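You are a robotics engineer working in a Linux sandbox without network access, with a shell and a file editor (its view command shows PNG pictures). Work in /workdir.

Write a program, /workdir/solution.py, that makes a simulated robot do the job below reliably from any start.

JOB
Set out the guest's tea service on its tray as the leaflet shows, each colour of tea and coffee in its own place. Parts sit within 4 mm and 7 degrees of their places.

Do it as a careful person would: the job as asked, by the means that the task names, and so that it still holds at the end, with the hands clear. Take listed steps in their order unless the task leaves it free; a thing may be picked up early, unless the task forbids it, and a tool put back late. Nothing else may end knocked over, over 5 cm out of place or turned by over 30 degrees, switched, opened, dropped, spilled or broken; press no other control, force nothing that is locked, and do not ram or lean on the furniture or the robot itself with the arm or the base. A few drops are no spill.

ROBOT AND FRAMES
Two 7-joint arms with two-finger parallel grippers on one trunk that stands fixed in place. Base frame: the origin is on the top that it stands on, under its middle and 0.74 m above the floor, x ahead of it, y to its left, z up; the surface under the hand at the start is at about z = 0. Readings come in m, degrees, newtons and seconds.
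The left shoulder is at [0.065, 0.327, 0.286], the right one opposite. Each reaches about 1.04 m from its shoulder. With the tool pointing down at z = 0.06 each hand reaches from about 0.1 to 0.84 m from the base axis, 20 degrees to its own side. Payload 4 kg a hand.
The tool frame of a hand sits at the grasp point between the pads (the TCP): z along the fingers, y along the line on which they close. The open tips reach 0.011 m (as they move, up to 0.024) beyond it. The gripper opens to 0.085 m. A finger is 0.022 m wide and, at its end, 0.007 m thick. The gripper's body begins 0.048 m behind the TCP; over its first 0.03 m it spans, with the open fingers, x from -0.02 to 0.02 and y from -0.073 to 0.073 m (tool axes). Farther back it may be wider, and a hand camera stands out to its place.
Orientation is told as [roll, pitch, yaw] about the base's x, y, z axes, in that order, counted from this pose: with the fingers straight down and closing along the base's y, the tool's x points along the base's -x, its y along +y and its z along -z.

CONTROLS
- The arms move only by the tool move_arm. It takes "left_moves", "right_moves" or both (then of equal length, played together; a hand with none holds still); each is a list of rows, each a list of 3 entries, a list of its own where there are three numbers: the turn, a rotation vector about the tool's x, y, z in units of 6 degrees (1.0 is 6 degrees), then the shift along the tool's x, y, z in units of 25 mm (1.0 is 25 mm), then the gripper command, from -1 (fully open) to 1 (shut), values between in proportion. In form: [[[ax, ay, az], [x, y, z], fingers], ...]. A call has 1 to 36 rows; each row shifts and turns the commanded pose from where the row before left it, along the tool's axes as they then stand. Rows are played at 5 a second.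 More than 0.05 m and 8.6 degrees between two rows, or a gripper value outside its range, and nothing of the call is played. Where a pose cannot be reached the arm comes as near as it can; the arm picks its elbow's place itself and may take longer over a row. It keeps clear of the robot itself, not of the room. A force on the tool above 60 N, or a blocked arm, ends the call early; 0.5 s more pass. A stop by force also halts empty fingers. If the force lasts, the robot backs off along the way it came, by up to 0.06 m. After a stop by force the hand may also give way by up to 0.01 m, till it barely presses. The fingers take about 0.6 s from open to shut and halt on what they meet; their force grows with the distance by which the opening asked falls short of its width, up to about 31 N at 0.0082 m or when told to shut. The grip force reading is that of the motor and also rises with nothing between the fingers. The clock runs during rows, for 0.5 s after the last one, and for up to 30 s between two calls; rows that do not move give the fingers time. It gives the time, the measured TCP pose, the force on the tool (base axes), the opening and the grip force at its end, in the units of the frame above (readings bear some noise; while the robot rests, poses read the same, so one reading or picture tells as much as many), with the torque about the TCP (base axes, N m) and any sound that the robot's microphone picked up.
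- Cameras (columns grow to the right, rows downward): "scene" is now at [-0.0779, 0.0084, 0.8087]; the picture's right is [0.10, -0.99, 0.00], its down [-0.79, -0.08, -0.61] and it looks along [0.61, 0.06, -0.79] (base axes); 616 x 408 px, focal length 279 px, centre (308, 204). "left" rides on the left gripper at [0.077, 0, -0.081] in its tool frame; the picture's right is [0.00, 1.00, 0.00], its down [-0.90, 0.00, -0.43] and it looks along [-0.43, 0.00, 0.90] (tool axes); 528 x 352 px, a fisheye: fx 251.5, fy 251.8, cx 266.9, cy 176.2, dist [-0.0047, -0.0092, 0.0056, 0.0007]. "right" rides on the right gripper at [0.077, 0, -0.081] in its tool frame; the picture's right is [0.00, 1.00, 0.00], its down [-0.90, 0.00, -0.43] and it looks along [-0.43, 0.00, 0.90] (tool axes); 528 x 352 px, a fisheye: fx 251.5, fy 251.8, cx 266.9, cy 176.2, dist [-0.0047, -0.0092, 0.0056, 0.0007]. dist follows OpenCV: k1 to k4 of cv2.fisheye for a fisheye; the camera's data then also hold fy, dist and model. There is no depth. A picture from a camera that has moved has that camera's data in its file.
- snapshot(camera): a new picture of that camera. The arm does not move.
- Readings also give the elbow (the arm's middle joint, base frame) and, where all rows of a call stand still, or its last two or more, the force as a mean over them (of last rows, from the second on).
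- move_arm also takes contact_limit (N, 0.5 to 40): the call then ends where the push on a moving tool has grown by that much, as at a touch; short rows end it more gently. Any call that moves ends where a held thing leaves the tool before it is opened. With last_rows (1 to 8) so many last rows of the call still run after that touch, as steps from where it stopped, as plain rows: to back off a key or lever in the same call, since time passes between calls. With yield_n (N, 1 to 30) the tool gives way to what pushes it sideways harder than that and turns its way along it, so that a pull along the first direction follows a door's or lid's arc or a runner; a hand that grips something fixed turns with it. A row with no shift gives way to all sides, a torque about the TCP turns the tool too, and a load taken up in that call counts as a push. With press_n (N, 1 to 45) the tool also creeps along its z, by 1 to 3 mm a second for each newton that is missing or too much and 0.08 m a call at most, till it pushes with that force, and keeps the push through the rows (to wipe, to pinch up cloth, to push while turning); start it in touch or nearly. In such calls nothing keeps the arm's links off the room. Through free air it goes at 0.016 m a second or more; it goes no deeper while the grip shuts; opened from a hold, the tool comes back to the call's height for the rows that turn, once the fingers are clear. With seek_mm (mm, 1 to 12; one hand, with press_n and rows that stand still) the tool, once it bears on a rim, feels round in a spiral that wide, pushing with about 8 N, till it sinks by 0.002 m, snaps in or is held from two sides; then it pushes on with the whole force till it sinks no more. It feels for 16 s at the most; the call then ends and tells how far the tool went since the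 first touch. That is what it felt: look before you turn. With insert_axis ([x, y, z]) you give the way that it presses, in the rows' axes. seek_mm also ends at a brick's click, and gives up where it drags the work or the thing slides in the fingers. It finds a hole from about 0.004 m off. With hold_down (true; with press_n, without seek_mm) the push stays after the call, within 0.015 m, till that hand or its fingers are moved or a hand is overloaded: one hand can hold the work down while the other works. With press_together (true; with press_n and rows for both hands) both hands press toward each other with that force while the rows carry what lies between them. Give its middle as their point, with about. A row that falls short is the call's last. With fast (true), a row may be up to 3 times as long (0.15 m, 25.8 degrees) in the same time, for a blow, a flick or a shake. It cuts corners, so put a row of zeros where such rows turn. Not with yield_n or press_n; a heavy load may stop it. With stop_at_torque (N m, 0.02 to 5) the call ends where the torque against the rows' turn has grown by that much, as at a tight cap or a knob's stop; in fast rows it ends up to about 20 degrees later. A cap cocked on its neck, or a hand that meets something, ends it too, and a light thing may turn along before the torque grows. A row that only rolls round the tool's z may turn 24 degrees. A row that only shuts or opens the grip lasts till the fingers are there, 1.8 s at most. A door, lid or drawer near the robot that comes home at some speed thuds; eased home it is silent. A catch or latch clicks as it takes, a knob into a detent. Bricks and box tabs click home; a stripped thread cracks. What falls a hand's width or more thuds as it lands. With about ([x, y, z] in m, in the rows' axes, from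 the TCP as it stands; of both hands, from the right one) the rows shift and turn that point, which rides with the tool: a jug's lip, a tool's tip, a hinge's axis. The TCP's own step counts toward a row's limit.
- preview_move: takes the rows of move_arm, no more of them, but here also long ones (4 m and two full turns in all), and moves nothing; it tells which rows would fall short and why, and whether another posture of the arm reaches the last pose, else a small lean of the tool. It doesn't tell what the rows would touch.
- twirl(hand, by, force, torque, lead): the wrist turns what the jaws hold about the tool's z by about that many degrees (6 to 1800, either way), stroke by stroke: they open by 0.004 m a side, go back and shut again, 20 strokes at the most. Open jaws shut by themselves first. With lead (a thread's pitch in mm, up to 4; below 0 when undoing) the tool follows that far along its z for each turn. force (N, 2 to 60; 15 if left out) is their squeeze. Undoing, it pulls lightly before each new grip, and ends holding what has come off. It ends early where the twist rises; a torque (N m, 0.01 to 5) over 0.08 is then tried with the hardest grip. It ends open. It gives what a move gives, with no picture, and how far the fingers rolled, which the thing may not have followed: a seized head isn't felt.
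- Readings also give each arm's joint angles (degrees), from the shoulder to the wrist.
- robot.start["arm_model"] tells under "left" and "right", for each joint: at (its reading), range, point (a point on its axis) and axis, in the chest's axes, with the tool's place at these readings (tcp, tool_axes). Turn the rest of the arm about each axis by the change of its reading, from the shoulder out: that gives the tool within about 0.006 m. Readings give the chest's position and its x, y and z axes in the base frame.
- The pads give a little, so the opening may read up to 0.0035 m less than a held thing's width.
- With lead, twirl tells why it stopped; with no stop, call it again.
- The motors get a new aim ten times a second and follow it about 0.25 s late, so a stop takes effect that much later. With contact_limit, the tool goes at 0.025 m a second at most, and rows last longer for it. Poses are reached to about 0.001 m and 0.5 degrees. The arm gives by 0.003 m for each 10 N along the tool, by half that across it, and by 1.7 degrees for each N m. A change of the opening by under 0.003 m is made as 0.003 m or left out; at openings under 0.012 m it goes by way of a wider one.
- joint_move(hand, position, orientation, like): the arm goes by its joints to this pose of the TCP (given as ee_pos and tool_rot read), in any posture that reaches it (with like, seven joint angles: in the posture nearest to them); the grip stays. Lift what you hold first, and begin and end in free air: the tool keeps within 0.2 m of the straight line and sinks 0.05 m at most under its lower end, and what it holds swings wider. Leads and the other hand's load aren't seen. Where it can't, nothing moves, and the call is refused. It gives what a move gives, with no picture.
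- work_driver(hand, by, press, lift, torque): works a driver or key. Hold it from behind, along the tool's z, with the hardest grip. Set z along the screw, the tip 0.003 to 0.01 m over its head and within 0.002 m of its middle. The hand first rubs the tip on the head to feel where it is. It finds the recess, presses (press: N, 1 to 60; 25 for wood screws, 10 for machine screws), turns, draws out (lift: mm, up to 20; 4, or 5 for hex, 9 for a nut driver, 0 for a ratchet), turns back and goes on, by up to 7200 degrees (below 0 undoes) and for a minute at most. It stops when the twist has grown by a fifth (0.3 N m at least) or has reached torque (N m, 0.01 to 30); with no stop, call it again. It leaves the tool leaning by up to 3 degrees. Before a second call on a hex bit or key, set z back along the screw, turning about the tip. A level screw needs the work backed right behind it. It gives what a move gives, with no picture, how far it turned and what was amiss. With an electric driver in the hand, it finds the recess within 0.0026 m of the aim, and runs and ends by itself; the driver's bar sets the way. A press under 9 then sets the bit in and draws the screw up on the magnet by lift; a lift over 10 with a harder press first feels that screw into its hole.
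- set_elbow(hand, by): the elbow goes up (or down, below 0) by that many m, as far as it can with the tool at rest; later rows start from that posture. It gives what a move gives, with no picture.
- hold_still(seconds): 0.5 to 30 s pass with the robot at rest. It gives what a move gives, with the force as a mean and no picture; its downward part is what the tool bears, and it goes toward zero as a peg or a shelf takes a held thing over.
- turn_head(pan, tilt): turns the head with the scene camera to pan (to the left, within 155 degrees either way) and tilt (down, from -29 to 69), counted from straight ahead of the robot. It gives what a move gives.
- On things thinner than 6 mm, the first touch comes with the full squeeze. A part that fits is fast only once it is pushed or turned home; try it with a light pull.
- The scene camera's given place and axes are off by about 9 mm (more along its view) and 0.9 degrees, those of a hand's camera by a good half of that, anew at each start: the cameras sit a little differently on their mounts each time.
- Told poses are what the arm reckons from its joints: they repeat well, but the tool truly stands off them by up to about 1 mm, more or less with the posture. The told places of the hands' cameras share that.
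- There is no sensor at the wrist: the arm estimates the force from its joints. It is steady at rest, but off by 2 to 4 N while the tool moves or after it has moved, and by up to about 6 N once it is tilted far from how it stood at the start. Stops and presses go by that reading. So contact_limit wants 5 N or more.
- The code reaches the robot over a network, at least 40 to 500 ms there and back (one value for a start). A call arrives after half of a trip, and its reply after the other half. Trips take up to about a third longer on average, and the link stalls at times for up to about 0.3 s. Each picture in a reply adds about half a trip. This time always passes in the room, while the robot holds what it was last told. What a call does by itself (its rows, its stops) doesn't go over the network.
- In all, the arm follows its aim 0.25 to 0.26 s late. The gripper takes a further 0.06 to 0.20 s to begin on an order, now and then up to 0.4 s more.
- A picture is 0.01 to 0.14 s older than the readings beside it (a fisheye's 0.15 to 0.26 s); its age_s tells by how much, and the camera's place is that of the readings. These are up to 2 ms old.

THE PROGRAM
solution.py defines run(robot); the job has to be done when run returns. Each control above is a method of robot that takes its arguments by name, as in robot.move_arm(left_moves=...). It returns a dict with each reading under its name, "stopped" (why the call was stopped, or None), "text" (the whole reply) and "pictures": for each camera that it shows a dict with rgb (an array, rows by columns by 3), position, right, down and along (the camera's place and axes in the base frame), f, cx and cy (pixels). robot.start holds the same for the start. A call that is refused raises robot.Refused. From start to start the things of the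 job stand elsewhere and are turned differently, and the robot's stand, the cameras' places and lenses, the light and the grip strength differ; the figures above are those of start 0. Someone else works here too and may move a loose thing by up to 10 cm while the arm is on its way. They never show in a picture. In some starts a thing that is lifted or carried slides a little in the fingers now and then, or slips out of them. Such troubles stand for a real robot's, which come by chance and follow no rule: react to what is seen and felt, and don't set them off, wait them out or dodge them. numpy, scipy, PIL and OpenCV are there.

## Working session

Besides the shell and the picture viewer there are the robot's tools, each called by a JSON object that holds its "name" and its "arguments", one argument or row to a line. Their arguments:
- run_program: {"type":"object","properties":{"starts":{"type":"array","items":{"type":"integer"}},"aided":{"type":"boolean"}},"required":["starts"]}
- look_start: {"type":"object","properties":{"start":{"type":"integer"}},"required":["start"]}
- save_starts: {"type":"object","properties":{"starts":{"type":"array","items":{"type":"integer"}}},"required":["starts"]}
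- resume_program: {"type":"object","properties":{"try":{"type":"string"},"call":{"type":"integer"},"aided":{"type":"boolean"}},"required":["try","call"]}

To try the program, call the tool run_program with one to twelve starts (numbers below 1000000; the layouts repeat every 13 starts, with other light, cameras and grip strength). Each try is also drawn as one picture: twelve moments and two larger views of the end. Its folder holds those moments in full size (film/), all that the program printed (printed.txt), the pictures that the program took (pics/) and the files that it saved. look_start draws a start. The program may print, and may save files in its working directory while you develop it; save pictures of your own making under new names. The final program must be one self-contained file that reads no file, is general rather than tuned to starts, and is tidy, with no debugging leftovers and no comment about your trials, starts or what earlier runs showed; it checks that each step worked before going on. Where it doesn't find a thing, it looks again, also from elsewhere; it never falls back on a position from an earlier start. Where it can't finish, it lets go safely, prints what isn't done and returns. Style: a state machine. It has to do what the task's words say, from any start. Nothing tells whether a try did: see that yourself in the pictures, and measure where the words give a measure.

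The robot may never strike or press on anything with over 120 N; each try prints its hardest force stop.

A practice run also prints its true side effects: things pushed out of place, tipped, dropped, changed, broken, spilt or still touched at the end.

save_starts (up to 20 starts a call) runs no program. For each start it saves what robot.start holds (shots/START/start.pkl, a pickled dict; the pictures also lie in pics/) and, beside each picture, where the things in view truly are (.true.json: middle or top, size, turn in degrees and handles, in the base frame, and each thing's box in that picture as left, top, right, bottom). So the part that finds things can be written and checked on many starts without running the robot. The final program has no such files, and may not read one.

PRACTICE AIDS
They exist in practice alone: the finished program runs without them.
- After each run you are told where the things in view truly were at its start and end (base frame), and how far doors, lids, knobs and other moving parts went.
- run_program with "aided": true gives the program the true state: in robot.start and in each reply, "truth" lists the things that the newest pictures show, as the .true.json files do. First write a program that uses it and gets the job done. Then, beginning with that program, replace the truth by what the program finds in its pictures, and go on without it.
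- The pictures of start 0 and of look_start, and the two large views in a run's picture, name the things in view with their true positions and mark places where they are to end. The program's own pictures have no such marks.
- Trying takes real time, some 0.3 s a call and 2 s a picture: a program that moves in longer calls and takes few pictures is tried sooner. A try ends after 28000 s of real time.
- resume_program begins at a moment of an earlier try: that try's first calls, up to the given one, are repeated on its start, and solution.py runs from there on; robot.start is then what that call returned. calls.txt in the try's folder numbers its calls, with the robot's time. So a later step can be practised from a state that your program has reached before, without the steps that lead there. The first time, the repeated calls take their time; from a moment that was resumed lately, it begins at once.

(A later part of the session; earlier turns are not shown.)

View /workdir/v/a.png

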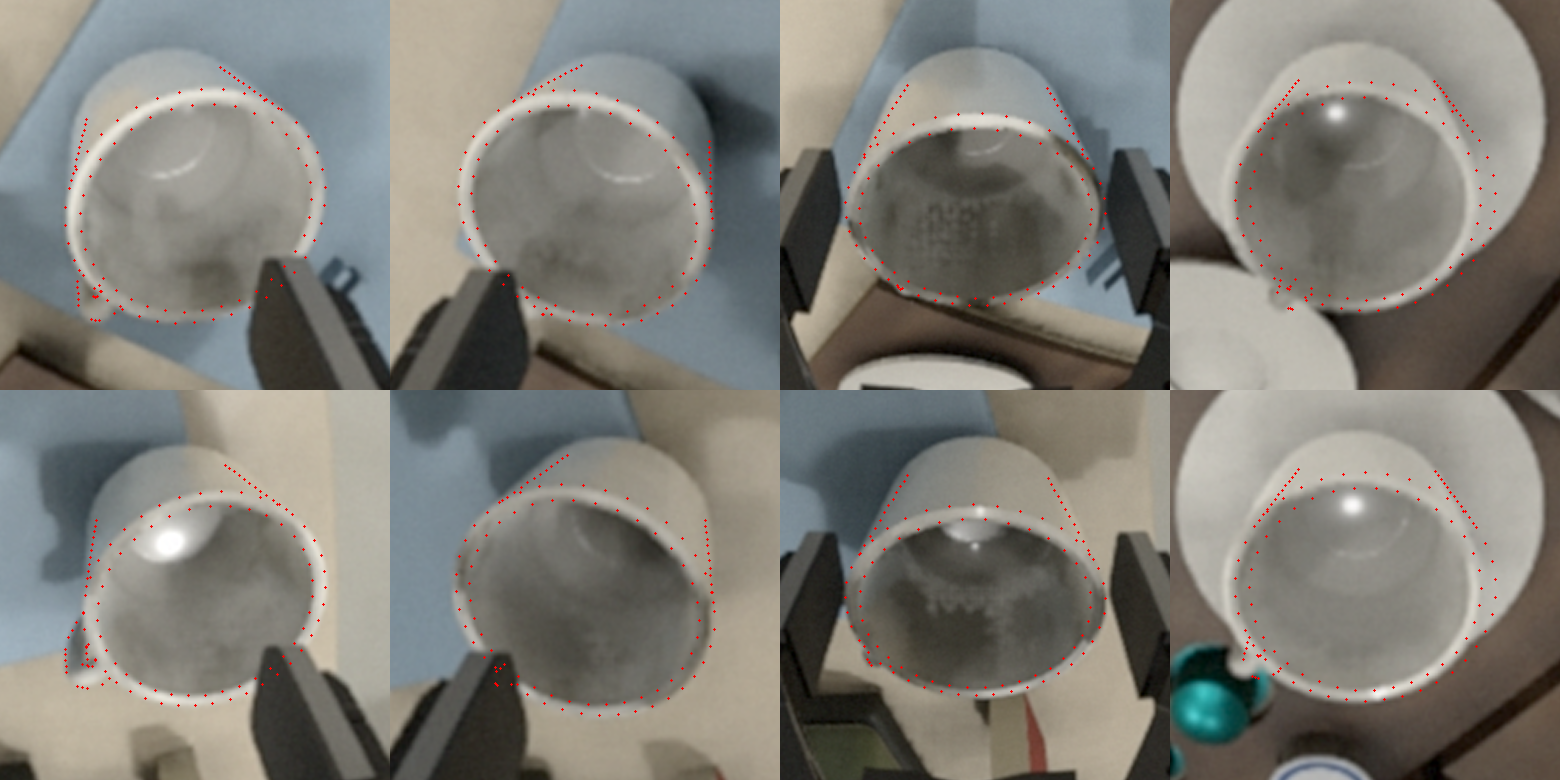

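```bash
cd /workdir && wc -l src/*.py && cat src/a_base.py src/b_shapes.py
```

```text
  104 src/a_base.py
  229 src/b_shapes.py
  220 src/c_arm.py
  226 src/d_vision.py
  116 src/e_parts.py
  276 src/f_finding.py
  192 src/g_planning.py
  367 src/h_job.py
 1730 total
"""Sets out the guest's tea service on its tray, step by step as the leaflet shows."""

import itertools
from collections import Counter
from dataclasses import dataclass, replace
from enum import Enum, auto
from functools import lru_cache

import cv2
import numpy as np
from scipy import ndimage
from scipy.spatial.transform import Rotation

MM = 0.001
EX, EY, EZ = np.eye(3)
DOWN = np.diag([-1.0, 1.0, -1.0])


class Trouble(Exception):
    """A step did not go as planned."""


# --------------------------------------------------------------------------- geometry

def turn(vector):
    """The rotation matrix of a rotation vector."""
    return cv2.Rodrigues(np.asarray(vector, float))[0]


def turn_of(matrix):
    """The rotation vector of a rotation matrix."""
    return Rotation.from_matrix(matrix).as_rotvec()


def about(axis, degrees):
    return turn(np.asarray(axis, float) * np.radians(degrees))


def unit(v):
    return v / np.maximum(np.linalg.norm(v, axis=-1, keepdims=True), 1e-12)


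def wrap(degrees, period=360.0):
    return (degrees + period / 2) % period - period / 2


def heading(v):
    return float(np.degrees(np.arctan2(v[1], v[0])))


def angle_between(a, b):
    return float(np.degrees(np.arccos(np.clip(unit(a) @ unit(b), -1, 1))))


class Pose:
    """A rigid placement: origin p and axes R."""

    def __init__(self, p=(0, 0, 0), R=None):
        self.p = np.array(p, float)
        self.R = np.eye(3) if R is None else np.array(R, float)

    def __matmul__(self, other):
        return Pose(self.p + self.R @ other.p, self.R @ other.R)

    def __call__(self, points):
        return np.asarray(points) @ self.R.T + self.p

    @property
    def inverse(self):
        return Pose(-self.R.T @ self.p, self.R.T)

    @property
    def yaw(self):
        return heading(self.R[:, 0])

    @property
    def tilt(self):
        return angle_between(self.R[:, 2], EZ)

    def shifted(self, by):
        return Pose(self.p + by, self.R)

    def at_height(self, z):
        return Pose([self.p[0], self.p[1], z], self.R)

    def turned(self, vector, pivot):
        R = turn(vector)
        return Pose(pivot + R @ (self.p - pivot), R @ self.R)


def level(x, y, z, yaw=0.0):
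    return Pose([x, y, z], about(EZ, yaw))


def pointing(yaw, pitch=0.0):
    """Tool axes: fingers down, turned by yaw; a positive pitch swings the tips toward the camera's side."""
    return about(EZ, yaw) @ about(EY, pitch) @ DOWN


def lean_and_twist(R):
    """Splits tool axes into a lean from the vertical (a rotation vector) and the yaw before it."""
    lean = unit(np.cross(-EZ, R[:, 2])) * np.radians(angle_between(-EZ, R[:, 2]))
    return lean, heading((turn(-lean) @ R @ DOWN)[:, 0])


# --------------------------------------------------------------------------- shapes (given in mm)

def strokes(corners, spacing):
    """Points and tangents along the lines between pairs of corners."""
    points, tangents = [], []
    for a, b in corners:
        a, b = np.array(a, float) * MM, np.array(b, float) * MM
        count = max(1, int(np.linalg.norm(b - a) / spacing + 0.37))
        points.append(a + (b - a) * ((np.arange(count) + 0.5) / count)[:, None])
        tangents.append(np.tile(unit(b - a), (count, 1)))
    return np.vstack(points), np.vstack(tangents)


def circle(radius, z, spacing, centre=(0, 0)):
    """Points and tangents around a level circle."""
    count = max(8, int(2 * np.pi * radius * MM / spacing))
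    angles = np.arange(count) * 2 * np.pi / count
    out = np.c_[np.cos(angles), np.sin(angles), np.zeros(count)]
    return (out * radius + [*centre, z]) * MM, np.cross(EZ, out)


class Block:
    """A box between two corners."""

    def __init__(self, low, high):
        self.middle = (np.array(low) + high) / 2 * MM
        self.half = (np.array(high) - low) / 2 * MM
        corners = list(itertools.product(*zip(low, high)))
        self.lines = strokes([(corners[i], corners[i | bit]) for i in range(8) for bit in (1, 2, 4) if not i & bit],
                             5 * MM)
        self.skin = self.lines[0]

    def distance(self, points):
        d = np.abs(points - self.middle) - self.half
        return np.linalg.norm(np.maximum(d, 0), axis=-1) + np.minimum(d.max(axis=-1), 0)

    def edges(self, eye):
        return self.lines


class Lathe:
    """A solid of revolution: a profile of (radius, height) from axis to axis, and the rings that show as edges."""

    def __init__(self, profile, rings, walls):
        profile = np.array(profile, float)
        self.start, self.step = profile[:-1] * MM, np.diff(profile, axis=0) * MM
        rings = [circle(*(profile[r] if isinstance(r, int) else r), 4.5 * MM) for r in rings]
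        self.rings = [np.vstack(part) for part in zip(*rings)]
        self.skin = np.vstack([circle(r, z, 6 * MM)[0] for r, z in profile if r])
        self.walls = strokes([(profile[i], profile[i + 1]) for i in walls], 4 * MM) if walls else None

    def distance(self, points):
        r, z = np.hypot(points[..., 0], points[..., 1])[..., None], points[..., 2:]
        a, b = r - self.start[:, 0], z - self.start[:, 1]
        dr, dz = self.step.T
        s = np.clip((a * dr + b * dz) / (dr * dr + dz * dz), 0, 1)
        size = np.sqrt(((a - s * dr) ** 2 + (b - s * dz) ** 2).min(axis=-1))
        crossings = ((b >= 0) != (b >= dz)) & ((b * dr - a * dz) * dz > 0)
        return np.where(crossings.sum(axis=-1) % 2, -size, size)

    def edges(self, eye):
        if self.walls is None:
            return self.rings
        (r, z), (dr, dz) = self.walls[0].T, self.walls[1].T
        cosine = (r + dr / dz * (eye[2] - z)) / max(np.hypot(eye[0], eye[1]), 1e-6)
        points, tangents = [self.rings[0]], [self.rings[1]]
        for side in (-1, 1):
            angle = np.arctan2(eye[1], eye[0]) + side * np.arccos(np.clip(cosine, -1, 1))
            c, s, real = np.cos(angle), np.sin(angle), np.abs(cosine) < 0.95
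            points.append(np.c_[r * c, r * s, z][real])
            tangents.append(np.c_[dr * c, dr * s, dz][real])
        return np.vstack(points), np.vstack(tangents)


class Tube:
    """A bent rod."""

    def __init__(self, path, radius):
        self.points, self.tangents = strokes(zip(path[:-1], path[1:]), 2.5 * MM)
        self.radius = radius * MM
        self.skin = np.vstack([self.edges(eye)[0] for eye in (EX, EY)])

    def distance(self, points):
        return np.linalg.norm(points[..., None, :] - self.points, axis=-1).min(axis=-1) - self.radius

    def edges(self, eye):
        side = unit(np.cross(self.tangents, eye - self.points)) * self.radius
        return np.vstack([self.points + side, self.points - side]), np.vstack([self.tangents] * 2)


class Slabs:
    """A convex outline in (y, z), counterclockwise, drawn out between two values of x and mirrored across y = 0."""

    def __init__(self, span, outline, spacing):
        self.span, outline = np.array(span) * MM, np.array(outline, float)
        self.normals = unit(np.roll(outline, -1, axis=0) - outline)[:, ::-1] * [1, -1]
        self.offsets = (self.normals * outline).sum(axis=1) * MM
        self.corners = np.array([[(x, side * y, z) for x in span for y, z in outline] for side in (-1, 1)]) * MM
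        n = len(outline)
        pairs = [(i, i + n) for i in range(n)] + [(k + i, k + (i + 1) % n) for k in (0, n) for i in range(n)]
        lines = [(half[i] / MM, half[j] / MM) for half in self.corners for i, j in pairs]
        self.skin = np.vstack([strokes(lines, spacing * MM)[0], *self.corners])

    def distance(self, points):
        flat = (np.c_[np.abs(points[:, 1]), points[:, 2]] @ self.normals.T - self.offsets).max(axis=1)
        along = np.maximum(self.span[0] - points[:, 0], points[:, 0] - self.span[1])
        return np.where((flat > 0) & (along > 0), np.hypot(flat, along), np.maximum(flat, along))


class Solid:
    """A union of pieces in one frame."""

    two_toned = False

    def __init__(self, *pieces):
        self.pieces = pieces
        self.skin = np.vstack([piece.skin for piece in pieces])
        self.middle = (self.skin.min(axis=0) + self.skin.max(axis=0)) / 2
        self.reach = np.linalg.norm(self.skin - self.middle, axis=1).max()
        spread = self.skin[np.linspace(0, len(self.skin) - 1, 40).astype(int)] - self.middle
        self.core = self.middle + spread * np.resize([0.25, 0.5, 0.75], 40)[:, None]

    def distance(self, points):
        return np.min([piece.distance(points) for piece in self.pieces], axis=0)

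    def edges(self, eye):
        return [np.vstack(part) for part in zip(*(piece.edges(eye) for piece in self.pieces))]

    def hides(self, points, eye, slack=0.5 * MM):
        """Which of the points lie behind the solid, seen from eye."""
        ray = unit(eye - points)
        along = ((self.middle - points) * ray).sum(axis=1)
        miss = np.linalg.norm(points + along[:, None] * ray - self.middle, axis=1)
        hidden = np.zeros(len(points), bool)
        live = np.flatnonzero(miss < self.reach)
        depth = np.maximum(along - self.reach, 1.2 * MM)
        for _ in range(14):
            if not live.size:
                break
            gap = self.distance(points[live] + depth[live, None] * ray[live])
            hidden[live] = gap < -slack
            depth[live] += np.maximum(gap + 1.2 * MM, 0.3 * depth[live].clip(max=8 * MM))
            live = live[(gap >= -slack) & (depth[live] < along[live] + self.reach)]
        return hidden

    def outline(self, eye):
        """Points and tangents of the edges that can be seen from eye."""
        points, tangents = self.edges(eye)
        seen = ~self.hides(points, eye)
        return points[seen], tangents[seen]


# The tray's frame: origin under its middle, x toward the guest (the saucers' side), y toward the tea box's side.
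FLOOR, FRONT_DECK, REAR_DECK, BOX_TOP = 9.0, 15.0, 27.0, 34.0
BOX = (-71.0, 108.0)
CARD_SLOT = (-80.0, 10.0)
SAUCER_POCKETS = [(66.0, -108.0), (66.0, 2.0)]
BOTTLE_POCKETS = [(-75.0, -128.0), (-75.0, -62.0)]
CAPSULE_ROWS = {"milk pot": 4.0, "teal capsule": 52.0, "gold capsule": 100.0}
CAPSULE_COLUMNS = (86.0, 139.0)


class Tray(Solid):
    """The tray. Its outline runs so that, seen from above, the darker side of each edge is on the right."""

    two_toned = True

    def __init__(self):
        x, y = BOX
        walls = [Block((x + a, y + b, 0), (x + c, y + d, BOX_TOP)) for a, b, c, d in
                 [(-52, -52, -45, 52), (45, -52, 52, 52), (-52, -52, 52, -45), (-52, 45, 52, 52)]]
        super().__init__(Block((-130, -170, 0), (130, 170, FLOOR)), Block((-19, -170, 0), (130, 170, FRONT_DECK)),
                         Block((-130, -170, 0), (-19, 51, REAR_DECK)), *walls)
        self.box = Solid(*walls)
        pockets = [(centre, 29.0, FRONT_DECK) for centre in SAUCER_POCKETS]
        pockets += [(centre, 25.9, REAR_DECK) for centre in BOTTLE_POCKETS]
        pockets += [((row, column), 16.2 if name == "milk pot" else 19.2, FRONT_DECK)
                    for name, row in CAPSULE_ROWS.items() for column in CAPSULE_COLUMNS]
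        self.rims = [np.vstack(part) for part in zip(*(circle(r, z, 5 * MM, centre) for centre, r, z in pockets))]
        u, v = CARD_SLOT
        self.slot = strokes([((u + 2.6 * s, v + 28 * s, REAR_DECK), (u + 2.6 * s, v - 28 * s, REAR_DECK)) for s in (-1, 1)]
                            + [((u - s, v + 31 * s, REAR_DECK), (u + s, v + 31 * s, REAR_DECK)) for s in (-1, 1)], 4 * MM)
        self.borders = strokes([((130, 165, FRONT_DECK), (130, -165, FRONT_DECK)),
                                ((125, -170, FRONT_DECK), (-12, -170, FRONT_DECK)),
                                ((-25, -170, REAR_DECK), (-125, -170, REAR_DECK)),
                                ((-130, -165, REAR_DECK), (-130, 45, REAR_DECK)),
                                ((-12, 170, FRONT_DECK), (125, 170, FRONT_DECK))], 10 * MM)
        corners = [np.array([x + a, y + b, BOX_TOP]) for a, b in ((45, 45), (45, -45), (-45, -45), (-45, 45))]
        self.lips = strokes([(a + (b - a) * s, a + (b - a) * (s + 0.36))
                             for a, b in zip(corners, corners[1:] + corners[:1]) for s in (0.08, 0.56)], 4 * MM)

    def outline(self, eye):
        def facing(edge):
            return (unit(eye - edge[0]) * np.cross(edge[1], EZ)).sum(axis=1)

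        floors = (np.c_[self.rims[0][:, :2], np.full(len(self.rims[0]), FLOOR * MM)], self.rims[1])
        chosen = [(self.rims, facing(self.rims) > 0.05), (floors, facing(self.rims) < -0.15),
                  (self.slot, slice(None)), (self.borders, facing(self.borders) > 0.03),
                  (self.lips, facing(self.lips) > 0.12)]
        points, tangents = (np.vstack([edge[k][keep] for edge, keep in chosen]) for k in (0, 1))
        seen = points[:, 2] > (BOX_TOP - 1) * MM
        seen[~seen] = ~self.box.hides(points[~seen], eye, slack=0.0)
        return points[seen], tangents[seen]


TRAY = Tray()


LOWER_DIVIDER = Solid(Block((-48.5, -1.5, 0), (48.5, 1.5, 32)))
UPPER_DIVIDER = Solid(Block((-48.5, -1.5, 0), (48.5, 1.5, 40)))
CARD = Solid(Block((-30, -2, 0), (30, 2, 85)))
CARTON = Solid(Block((-19, -19, 0), (19, 19, 50)))
CAPSULE = Solid(Lathe([(0, 0), (18.1, 0), (18.1, 1), (14.9, 1), (13.4, 22.8), (5.8, 28.5), (0, 28.5)],
                      rings=[2, 4, 5], walls=[3, 4]))
MILK_POT = Solid(Lathe([(0, 0), (13.6, 0), (16.3, 25), (18.4, 25), (18.4, 26), (0, 26)],
                       rings=[1, 4, (16.3, 26), (13.8, 26)], walls=[1]))
BOTTLE = Solid(Lathe([(0, 0), (25.2, 0), (25.2, 85), (12.1, 113), (12.1, 119), (14.5, 119), (14.5, 132), (0, 132)],
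                     rings=[1, 5, 6, (25.2, 32.5), (25.2, 73)], walls=[1, 2, 5]))
SAUCER = Solid(Lathe([(0, 0), (28, 0), (28, 8.3), (52.2, 17), (52.2, 20), (19.9, 12), (19.9, 9), (0, 9)],
                     rings=[4, 5], walls=[]))
CUP_BODY = Solid(Lathe([(0, 0), (17.6, 0), (23.3, 9.7), (29.3, 56), (26, 56), (20.5, 11), (15, 4), (0, 4)],
                       rings=[1, 3, 4], walls=[1, 2]))
HANDLE = Solid(Tube([(27, 0, 47), (37, 0, 47), (42, 0, 41), (42, 0, 27), (37, 0, 21), (25, 0, 21)], 3))
CUP = Solid(*CUP_BODY.pieces, *HANDLE.pieces)
HOLDER = Solid(Block((-22, -7, 0), (22, 7, 10)))
LEAFLET = Solid(Block((-297, -216, -1), (0, 216, 0)))
LEAFLET_STAND = Solid(Block((-305, -224, -15), (5, 224, 5)))
MAT = 9 * MM
```

```bash
cd /workdir && cat src/c_arm.py src/d_vision.py
```

```text
# --------------------------------------------------------------------------- the arms

FULL_OPEN = 0.0852
STILL = [0.0, 0.0, 0.0]
WRIST = 0.31
CAMERA = np.array([0.077, 0.0, -0.081])
GAZE = np.array([-0.43, 0.0, 0.903])


def tip_reach(opening):
    """How far the finger tips reach beyond the TCP at an opening, both in mm."""
    return float(np.interp(opening, [12, 25, 40, 60, 85.2], [24.5, 24.0, 22.4, 18.8, 11.1]))


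@lru_cache(maxsize=None)
def hand(opening, closing_to=None):
    """The hand in the tool's frame at an opening (mm); with closing_to, the tips reach as far as they then will."""
    tip, half = tip_reach(closing_to or opening), opening / 2
    elbow = 64 + 0.22 * half
    return Solid(
        Slabs((-11, 11), [(half, tip), (half, tip - 6), (half + 7, tip - 6), (half + 7, tip)], 4),
        Slabs((-11, 11), [(half, tip - 6), (half, tip - 38), (half + 13.5, tip - 38), (half + 13.5, tip - 6)], 5),
        Slabs((-19, 19), [(half, tip - 38), (5, -88), (elbow, -88), (elbow, tip - 92), (half + 27, tip - 45),
                          (half + 13.5, tip - 38)], 9),
        Slabs((-20, 20), [(0, -47), (0, -80), (42, -80), (22, -47)], 12),
        Slabs((-57, 45), [(0, -77), (0, -300), (45, -300), (45, -77)], 20),
        Slabs((45, 102), [(0, -74), (0, -135), (25, -135), (25, -74)], 14))


class Chain:
    """The kinematics of one arm."""

    def __init__(self, model, chest):
        self.zero = np.radians(model["at"])
        self.limits = np.array(model["range"], float)
        self.points = np.array(model["point"]) + chest
        self.axes = unit(np.array(model["axis"], float))
        axes = Rotation.from_matrix(np.array(model["tool_axes"]).T).as_matrix()
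        self.tool = Pose(np.array(model["tcp"]) + chest, axes)
        self.shoulder = np.array([*self.points[0][:2], self.points[1][2]])
        self.sense = float(np.sign(self.axes[0][2]))

    def forward(self, q):
        """The tool's pose, and the points and axes of the joints, at joint angles q (radians)."""
        R, t, points, axes = np.eye(3), np.zeros(3), [], []
        for point, axis, angle in zip(self.points, self.axes, q - self.zero):
            points.append(R @ point + t)
            axes.append(R @ axis)
            step = turn(axis * angle)
            t = t + R @ (point - step @ point)
            R = R @ step
        return Pose(t, R) @ self.tool, np.array(points), np.array(axes)

    def posture(self, pose, margin=4.0):
        """Joint angles (degrees) with the elbow up that put the tool at pose, or None."""
        wrist = pose.p - WRIST * pose.R[:, 2] - self.shoulder
        if not 0.29 < np.linalg.norm(wrist) < 0.728:
            return None
        q = np.radians([0.0, 35.0, 0.0, 75.0, 0.0, 70.0, 0.0])
        q[0] = self.sense * np.radians(wrap(heading(wrist) - heading(self.forward(q)[0].p - self.shoulder)))
        tool, _, axes = self.forward(q)
        q[6] = np.radians(wrap(heading(pose.R[:, 1]) - heading(tool.R[:, 1]))) * np.sign(axes[6][2])
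        free = [0, 1, 3, 4, 5, 6]
        for _ in range(30):
            tool, points, axes = self.forward(q)
            error = np.r_[pose.p - tool.p, 0.3 * cv2.Rodrigues(pose.R @ tool.R.T)[0].ravel()]
            if np.linalg.norm(error) < 0.5 * MM:
                q = wrap(np.degrees(q))
                room = np.minimum(q - self.limits[:, 0], self.limits[:, 1] - q)
                return q if room.min() > margin and room[6] > 3 * margin and q[3] > 14 else None
            J = np.r_[np.cross(axes, tool.p - points).T, 0.3 * axes.T][:, free]
            step = np.linalg.solve(J.T @ J + 1e-5 * np.eye(6), J.T @ error)
            q[free] += step * min(1.0, 0.5 / np.abs(step).max())
        return None


class Rig:
    """The robot and its latest readings."""

    def __init__(self, robot):
        self.robot = robot
        self.readings = dict(robot.start)

    def call(self, control, **arguments):
        try:
            reply = getattr(self.robot, control)(**arguments)
        except self.robot.Refused as refusal:
            raise Trouble(f"{control} was refused: {refusal}") from None
        self.readings.update(reply)
        return reply


class Arm:
    """One arm with its gripper and its hand camera."""

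    def __init__(self, rig, side):
        self.rig, self.side = rig, side
        self.chain = Chain(rig.readings["arm_model"][side], np.array(rig.readings["chest position"]))
        self.asked = FULL_OPEN
        self.mount, self.cast = np.zeros(6), np.zeros(2)
        self.home = Pose([0.36, np.copysign(0.55, self.chain.shoulder[1]), 0.38],
                         pointing(180 + np.copysign(35, self.chain.shoulder[1])))

    def reading(self, name):
        return self.rig.readings[f"{self.side}_{name}"]

    @property
    def pose(self):
        return Pose(self.reading("ee_pos"),
                    Rotation.from_euler("xyz", self.reading("tool_rot"), degrees=True).as_matrix() @ DOWN)

    @property
    def joints(self):
        return np.array(self.reading("joint angles"))

    @property
    def opening(self):
        return self.reading("opening")

    @property
    def grip(self):
        return float(np.clip(1 - 2 * self.asked / FULL_OPEN, -1, 1))

    def play(self, poses, rest=0, **options):
        """Runs the tool through poses, one to a row, then rests; tells why it was stopped, if it was."""
        poses = list(poses)
        while True:
            batch, poses = poses[:32], poses[32:]
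            rows, last = [], self.pose
            for pose in batch:
                step = last.inverse @ pose
                rows.append([(np.degrees(turn_of(step.R)) / 6).tolist(), (step.p / 0.025).tolist(), self.grip])
                last = pose
            if not poses:
                rows += [[STILL, STILL, self.grip]] * rest
            stopped = self.rig.call("move_arm", **{f"{self.side}_moves": rows}, **options)["stopped"]
            if stopped or not poses:
                return stopped
            distance, angle = self.off(last)
            if distance > 8 * MM or angle > 3:
                return "out of reach"
            poses.insert(0, last)

    def line(self, start, end, joints, pace):
        """Poses along a straight line, turning the way round that keeps the wrist off its stop."""
        (lean0, twist0), (lean1, twist1) = lean_and_twist(start.R), lean_and_twist(end.R)
        spin = wrap(twist1 - twist0)
        if abs(spin) > 3 or np.linalg.norm(end.p - start.p) > 0.05:
            goal = self.chain.posture(end, margin=0)
            if goal is not None:
                swing = heading(end.p - self.chain.shoulder) - heading(start.p - self.chain.shoulder)
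                spin += 360 * round((wrap(swing) + self.chain.sense * (goal[6] - joints[6]) - spin) / 360)
                joints = goal
        count = max(np.linalg.norm(end.p - start.p) / pace,
                    (abs(spin) + np.degrees(np.linalg.norm(lean1 - lean0))) / 8)
        steps = np.ones(1) if count <= 1 else np.r_[0.5, np.ones(int(np.ceil(count - 1))), 0.5]
        return [Pose(start.p + s * (end.p - start.p), turn(lean0 + s * (lean1 - lean0)) @ pointing(twist0 + s * spin))
                for s in np.cumsum(steps) / steps.sum()], joints

    def move(self, *goals, pace=0.03, rest=0, **options):
        """Moves through the goals on straight lines; tells why it was stopped, if it was."""
        poses, last, joints = [], self.pose, self.joints
        for goal in goals:
            part, joints = self.line(last, goal, joints, pace)
            poses += part
            last = goal
        return self.play(poses, rest, **options)

    def off(self, goal):
        """How far the tool stands from goal, in metres and degrees."""
        pose = self.pose
        return np.linalg.norm(pose.p - goal.p), np.degrees(np.linalg.norm(turn_of(pose.R.T @ goal.R)))

    def go(self, *goals, pace=0.03, rest=1):
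        """Moves through free air, and checks that the tool has arrived."""
        stopped = self.move(*goals, pace=pace, rest=rest)
        distance, angle = self.off(goals[-1])
        if stopped or distance > 5 * MM or angle > 2.5:
            raise Trouble(f"the {self.side} hand fell short: {stopped}")

    def trim(self, goal):
        """Takes out what is left of the way to goal."""
        for _ in range(3):
            distance, angle = self.off(goal)
            if distance < 0.3 * MM and angle < 0.17:
                break
            self.play([goal], rest=1)

    def raised(self, pose, height):
        """The pose lifted to at least that height, and drawn in as far as the reach then asks."""
        pose = pose.at_height(max(pose.p[2], height))
        wrist = pose.p - WRIST * pose.R[:, 2] - self.chain.shoulder
        beyond = np.hypot(*wrist[:2]) - np.sqrt(max(0.722 ** 2 - wrist[2] ** 2, 0.01))
        return pose.shifted(-unit(wrist * [1, 1, 0]) * max(beyond, 0))

    def sweep(self, goal):
        """The tool's poses on a swing to goal."""
        posture = self.chain.posture(goal, margin=0)
        if posture is None:
            return []
        return [self.chain.forward(q)[0] for q in np.radians(np.linspace(self.joints, posture, 24))]

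    def swing(self, goal):
        """Goes to goal by the joints, which also brings the elbow back up."""
        posture = self.chain.posture(goal, margin=0)
        if posture is None:
            raise Trouble(f"the {self.side} hand does not reach that far")
        angles = Rotation.from_matrix(goal.R @ DOWN).as_euler("xyz", degrees=True)
        self.rig.call("joint_move", hand=self.side, position=goal.p.tolist(), orientation=angles.tolist(),
                      like=posture.tolist())

    def open_to(self, width, rest=2):
        self.asked = float(np.clip(width, 0, FULL_OPEN))
        return self.play([], rest)

    def look(self):
        picture = self.rig.call("snapshot", camera=self.side)["pictures"][self.side]
        return View(picture, self.mount, self.cast, self.pose, self.opening)


# --------------------------------------------------------------------------- pictures

TONES = np.array([[1 / 3, 1.4, -0.6], [1 / 3, -1.4, -0.6], [1 / 3, 0.0, 1.2]], np.float32)
POCKET_HUE = np.array([0.065, -0.115])
WHITE = ((0.0, 0.02), (0.0, -0.02), 0.028)


def doubled(normals):
    """Directions with their angles doubled, so that opposite ones agree."""
    return np.c_[normals[:, 0] ** 2 - normals[:, 1] ** 2, 2 * normals[:, 0] * normals[:, 1]]


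class View:
    """A picture with its camera; mount corrects the camera's told place and axes, cast its colours."""

    def __init__(self, picture, mount=np.zeros(6), cast=np.zeros(2), tool=None, opening=FULL_OPEN):
        self.picture, self.cast, self.tool, self.opening = picture, cast, tool, opening
        self.rgb = np.asarray(picture["rgb"], np.float32)
        self.focal = np.array([picture["f"], picture.get("fy", picture["f"])])
        self.centre = np.array([picture["cx"], picture["cy"]])
        self.dist = picture["dist"] if picture.get("model") == "fisheye" else None
        self.correct(mount)
        self.tones = cv2.GaussianBlur(self.rgb, (0, 0), 0.7) @ TONES
        dx, dy = (cv2.Sobel(self.tones, cv2.CV_32F, *order) / 8 for order in ((1, 0), (0, 1)))
        energy = (dx * dx + dy * dy).sum(axis=2)
        self.grain = float(np.sqrt(np.median(energy[60:260, 120:400])))
        floor = (1.5 * self.grain + 0.015 * self.tones[..., 0]) ** 2
        flow = np.dstack([(dx * dx - dy * dy).sum(axis=2), 2 * (dx * dy).sum(axis=2)])
        self.flow = cv2.GaussianBlur(flow / (energy + floor)[..., None], (0, 0), 0.8)
        soft = cv2.GaussianBlur(self.rgb, (0, 0), 1.2)
        logs = np.log(soft + 6)
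        self.chroma, self.glare = logs[..., ::2] - logs[..., 1:2], soft.min(axis=2) > 225
        self.maps = {}

    def likeness(self, hue):
        """How like the hue each pixel is, from 0 to 1."""
        if hue not in self.maps:
            pale, deep, spread = (np.array(part) for part in hue)
            apart = (self.chroma - self.cast) * ~self.glare[..., None] - pale
            apart -= np.clip(apart @ (deep - pale) / np.sum((deep - pale) ** 2), 0, 1)[..., None] * (deep - pale)
            self.maps[hue] = np.exp(-0.5 * (apart ** 2).sum(axis=2) / spread ** 2).astype(np.float32)
            if hue == WHITE:
                usual = np.median(self.tones[..., 0][~self.blocked])
                self.maps[hue] *= np.clip(self.tones[..., 0] / usual * 4 - 1.2, 0, 1)
        return self.maps[hue]

    def correct(self, mount):
        told = np.array([self.picture[k] for k in ("right", "down", "along")], float)
        self.eye = np.asarray(self.picture["position"], float) + mount[:3] @ told
        self.axes = turn(-mount[3:]) @ told
        height, width = self.rgb.shape[:2]
        blocked = np.ones((height, width), np.uint8)
        blocked[4:-4, 4:-4] = 0
        if self.dist is not None:
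            rows, columns = np.ogrid[:height, :width]
            blocked[np.hypot(columns - self.centre[0], rows - self.centre[1]) > self.focal[0]] = 1
        if self.tool is not None:
            fingers = np.zeros_like(blocked)
            for slabs in hand(round(self.opening / MM)).pieces[:4]:
                for corners in self.project(self.tool(slabs.corners)):
                    cv2.fillConvexPoly(fingers, cv2.convexHull(corners.round().astype(np.int32)), 1)
            size = 9 if np.any(mount) else 37
            blocked |= cv2.dilate(fingers, np.ones((size, size), np.uint8))
        self.blocked = blocked.astype(bool)

    def project(self, points):
        local = (np.asarray(points) - self.eye) @ self.axes.T
        if self.dist is None:
            return self.centre + self.focal * local[..., :2] / np.maximum(local[..., 2:], 1e-3)
        side = np.maximum(np.hypot(local[..., 0], local[..., 1]), 1e-12)
        angle = np.arctan2(side, local[..., 2]).clip(max=1.4)
        bent = angle * np.polyval([*self.dist[::-1], 1.0], angle * angle)
        return self.centre + self.focal * local[..., :2] * (bent / side)[..., None]

    def cells(self, pixels):
        """Row and column of each pixel, kept inside the picture."""
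        height, width = self.blocked.shape
        return ((pixels[..., 1] + 0.5).astype(int).clip(0, height - 1),
                (pixels[..., 0] + 0.5).astype(int).clip(0, width - 1))

    def sees(self, points):
        return ~self.blocked[self.cells(self.project(points))]

    def trace(self, points, tangents):
        """Where edge points show, their normals there, and the pixels they move across per metre of shift."""
        pixels = self.project(points)
        slopes = (self.project(points[:, None] + 1e-5 * np.eye(3)) - pixels[:, None]) / 1e-5
        normals = unit(np.einsum("nk,nki->ni", tangents, slopes))[:, ::-1] * [-1, 1]
        return pixels, normals, np.einsum("nki,ni->nk", slopes, normals)

    def nearest_edges(self, pixels, normals, span, two_toned=False):
        """The offset along each normal to the best edge within span pixels, and whether there is one.

        With two_toned, only edges count that get darker along the normal."""
        steps = np.arange(-span - 1.5, span + 1.6, 0.5)
        grid = (pixels[:, None] + normals[:, None] * steps[:, None]).astype(np.float32)
        tones = cv2.remap(self.tones, grid[..., 0], grid[..., 1], cv2.INTER_CUBIC)
        change = tones[:, :-2] - tones[:, 2:]
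        strength = change[..., 0] if two_toned else np.linalg.norm(change, axis=2)
        before, here, after = strength[:, :-2], strength[:, 1:-1], strength[:, 2:]
        steps, grid = steps[2:-2], grid[:, 2:-2]
        cells = self.cells(grid)
        aligned = (self.flow[cells] * doubled(normals)[:, None]).sum(axis=2)
        merit = (np.sqrt(here.clip(0)) * (here >= before) * (here > after) * (aligned > 0.25) * ~self.blocked[cells]
                 * np.exp(-0.8 * (steps / span) ** 2))
        best, rows = merit.argmax(axis=1), np.arange(len(pixels))
        a, b, c = before[rows, best], here[rows, best], after[rows, best]
        return steps[best] + 0.25 * (a - c) / np.minimum(a - 2 * b + c, -1e-9), merit[rows, best] > 0


def unhidden(points, view, others):
    """Which of the points neither the fingers nor the others (pairs of solid and pose) hide."""
    seen = view.sees(points)
    for other, place in others:
        inverse = place.inverse
        seen[seen] = ~other.hides(inverse(points[seen]), inverse(view.eye), slack=-1 * MM)
    return seen


def visible_outline(solid, pose, view, others=()):
    """Points and tangents of the solid's edges that show in the view."""
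    points, tangents = solid.outline(pose.inverse(view.eye))
    points, tangents = pose(points), tangents @ pose.R.T
    seen = unhidden(points, view, others)
    return points[seen], tangents[seen]


def agreement(solid, pose, view, shifts, most=70):
    """For each shift of the pose: the summed agreement of outline and picture, and how much of the outline shows."""
    points, tangents = solid.outline(pose.inverse(view.eye))
    pick = np.linspace(0, len(points) - 1, min(most, len(points))).astype(int)
    points, tangents = pose(points[pick]), tangents[pick] @ pose.R.T
    _, normals, _ = view.trace(points, tangents)
    cells = view.cells(view.project(points + shifts[:, None]))
    seen = ~view.blocked[cells]
    fits = (view.flow[cells] * doubled(normals)).sum(axis=2)
    return (fits * seen).mean(axis=1), seen.mean(axis=1)


def grid(half_x, half_y, step, heights=(0.0,)):
    xs, ys = (np.arange(-int(half / step), int(half / step) + 1) * step for half in (half_x, half_y))
    return np.array(list(itertools.product(xs, ys, heights)))


def robust_solve(J, offsets, scale, stiffness, drift, weights=1.0):
    """The step that best explains the offsets (pixels), held back toward where the unknowns began."""
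    step = np.zeros(J.shape[1])
    for _ in range(5):
        w = weights / (1 + ((offsets - J @ step) / scale) ** 2)
        step = np.linalg.solve((J.T * w) @ J + np.diag(stiffness), (J.T * w) @ offsets - stiffness * drift)
    return step


@dataclass
class Fit:
    pose: Pose
    support: float
    count: int


def align(solid, pose, views, slack, spans=(4, 2.5, 1.5, 1.5), others=(), axes=np.eye(3), pivot=None, focus=None):
    """Moves the solid until its outline lies on the pictures' edges.

    slack tells how freely it may shift along (mm) and turn about (degrees) the given axes, through pivot.
    With focus, edges near that point count most."""
    slack = np.maximum(np.r_[np.array(slack[:3]) * MM, np.radians(slack[3:])], 1e-7)
    pivot = pose(solid.middle) if pivot is None else pivot
    drift, support, count = np.zeros(6), 0.0, 0
    for span in spans:
        rows, offsets, weights, count = [], [], [], 0
        for view in views:
            points, tangents = visible_outline(solid, pose, view, others)
            if len(points) < 5:
                continue
            pixels, normals, slopes = view.trace(points, tangents)
            offset, found = view.nearest_edges(pixels, normals, span, solid.two_toned)
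            rows.append(np.c_[slopes @ axes, np.cross(points - pivot, slopes) @ axes][found])
            offsets.append(offset[found])
            distance = np.linalg.norm(points[found] - focus, axis=1) if focus is not None else 0 * offset[found]
            weights.append(1 / (1 + (distance / 0.07) ** 2))
            count += len(points)
        if not rows or sum(map(len, rows)) < 8:
            return Fit(pose, 0.0, count)
        J, offsets = np.vstack(rows), np.concatenate(offsets)
        step = robust_solve(J, offsets, max(0.5, span / 3), 1 / slack ** 2, drift, np.concatenate(weights))
        support = float((np.abs(offsets - J @ step) < 1.0).sum() / count)
        pose = pose.turned(axes @ step[3:], pivot).shifted(axes @ step[:3])
        pivot, drift = pivot + axes @ step[:3], drift + step
    return Fit(pose, support, count)


def calibrate(views, tray, others=()):
    """Finds how a hand camera sits on its mount, and the tray's pose, from pictures of the tray."""
    mount = np.zeros(6)
    stiffness = 1 / np.r_[[8 * MM] * 3, [0.015] * 3, 1.0, 1.0, 1.0] ** 2
    for span in (12, 12, 9, 7, 5, 3, 2, 1.5, 1.5):
        rows, offsets, count = [], [], 0
        for view in views:
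            points, tangents = visible_outline(TRAY, tray, view, others)
            if len(points) < 5:
                continue
            pixels, normals, slopes = view.trace(points, tangents)
            offset, found = view.nearest_edges(pixels, normals, span, True)
            rows.append(np.c_[-slopes @ view.axes.T, -np.cross(points - view.eye, slopes) @ view.axes.T,
                              slopes[:, :2], np.cross(points - tray.p, slopes)[:, 2]][found])
            offsets.append(offset[found])
            count += len(points)
        if count < 100:
            return mount, Fit(tray, 0.0, count)
        J, offsets = np.vstack(rows), np.concatenate(offsets)
        step = robust_solve(J, offsets, max(0.5, span / 4), stiffness, np.r_[mount, 0, 0, 0])
        mount = mount + step[:6]
        tray = tray.turned(step[8] * EZ, tray.p).shifted([*step[6:8], 0])
        for view in views:
            view.correct(mount)
    return mount, Fit(tray, float((np.abs(offsets - J @ step) < 1.0).sum() / count), count)



def colour_cast(views, tray):
    """A camera's colour cast, from the pale floors of the tray's pockets."""
    centres = SAUCER_POCKETS + [(row, column) for row in CAPSULE_ROWS.values() for column in CAPSULE_COLUMNS]
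    points = tray(np.vstack([circle(6, FLOOR, MM, centre)[0] for centre in centres]))
    samples = [view.chroma[view.cells(view.project(points[view.sees(points)]))] for view in views]
    return np.median(np.vstack(samples), axis=0) - POCKET_HUE
```

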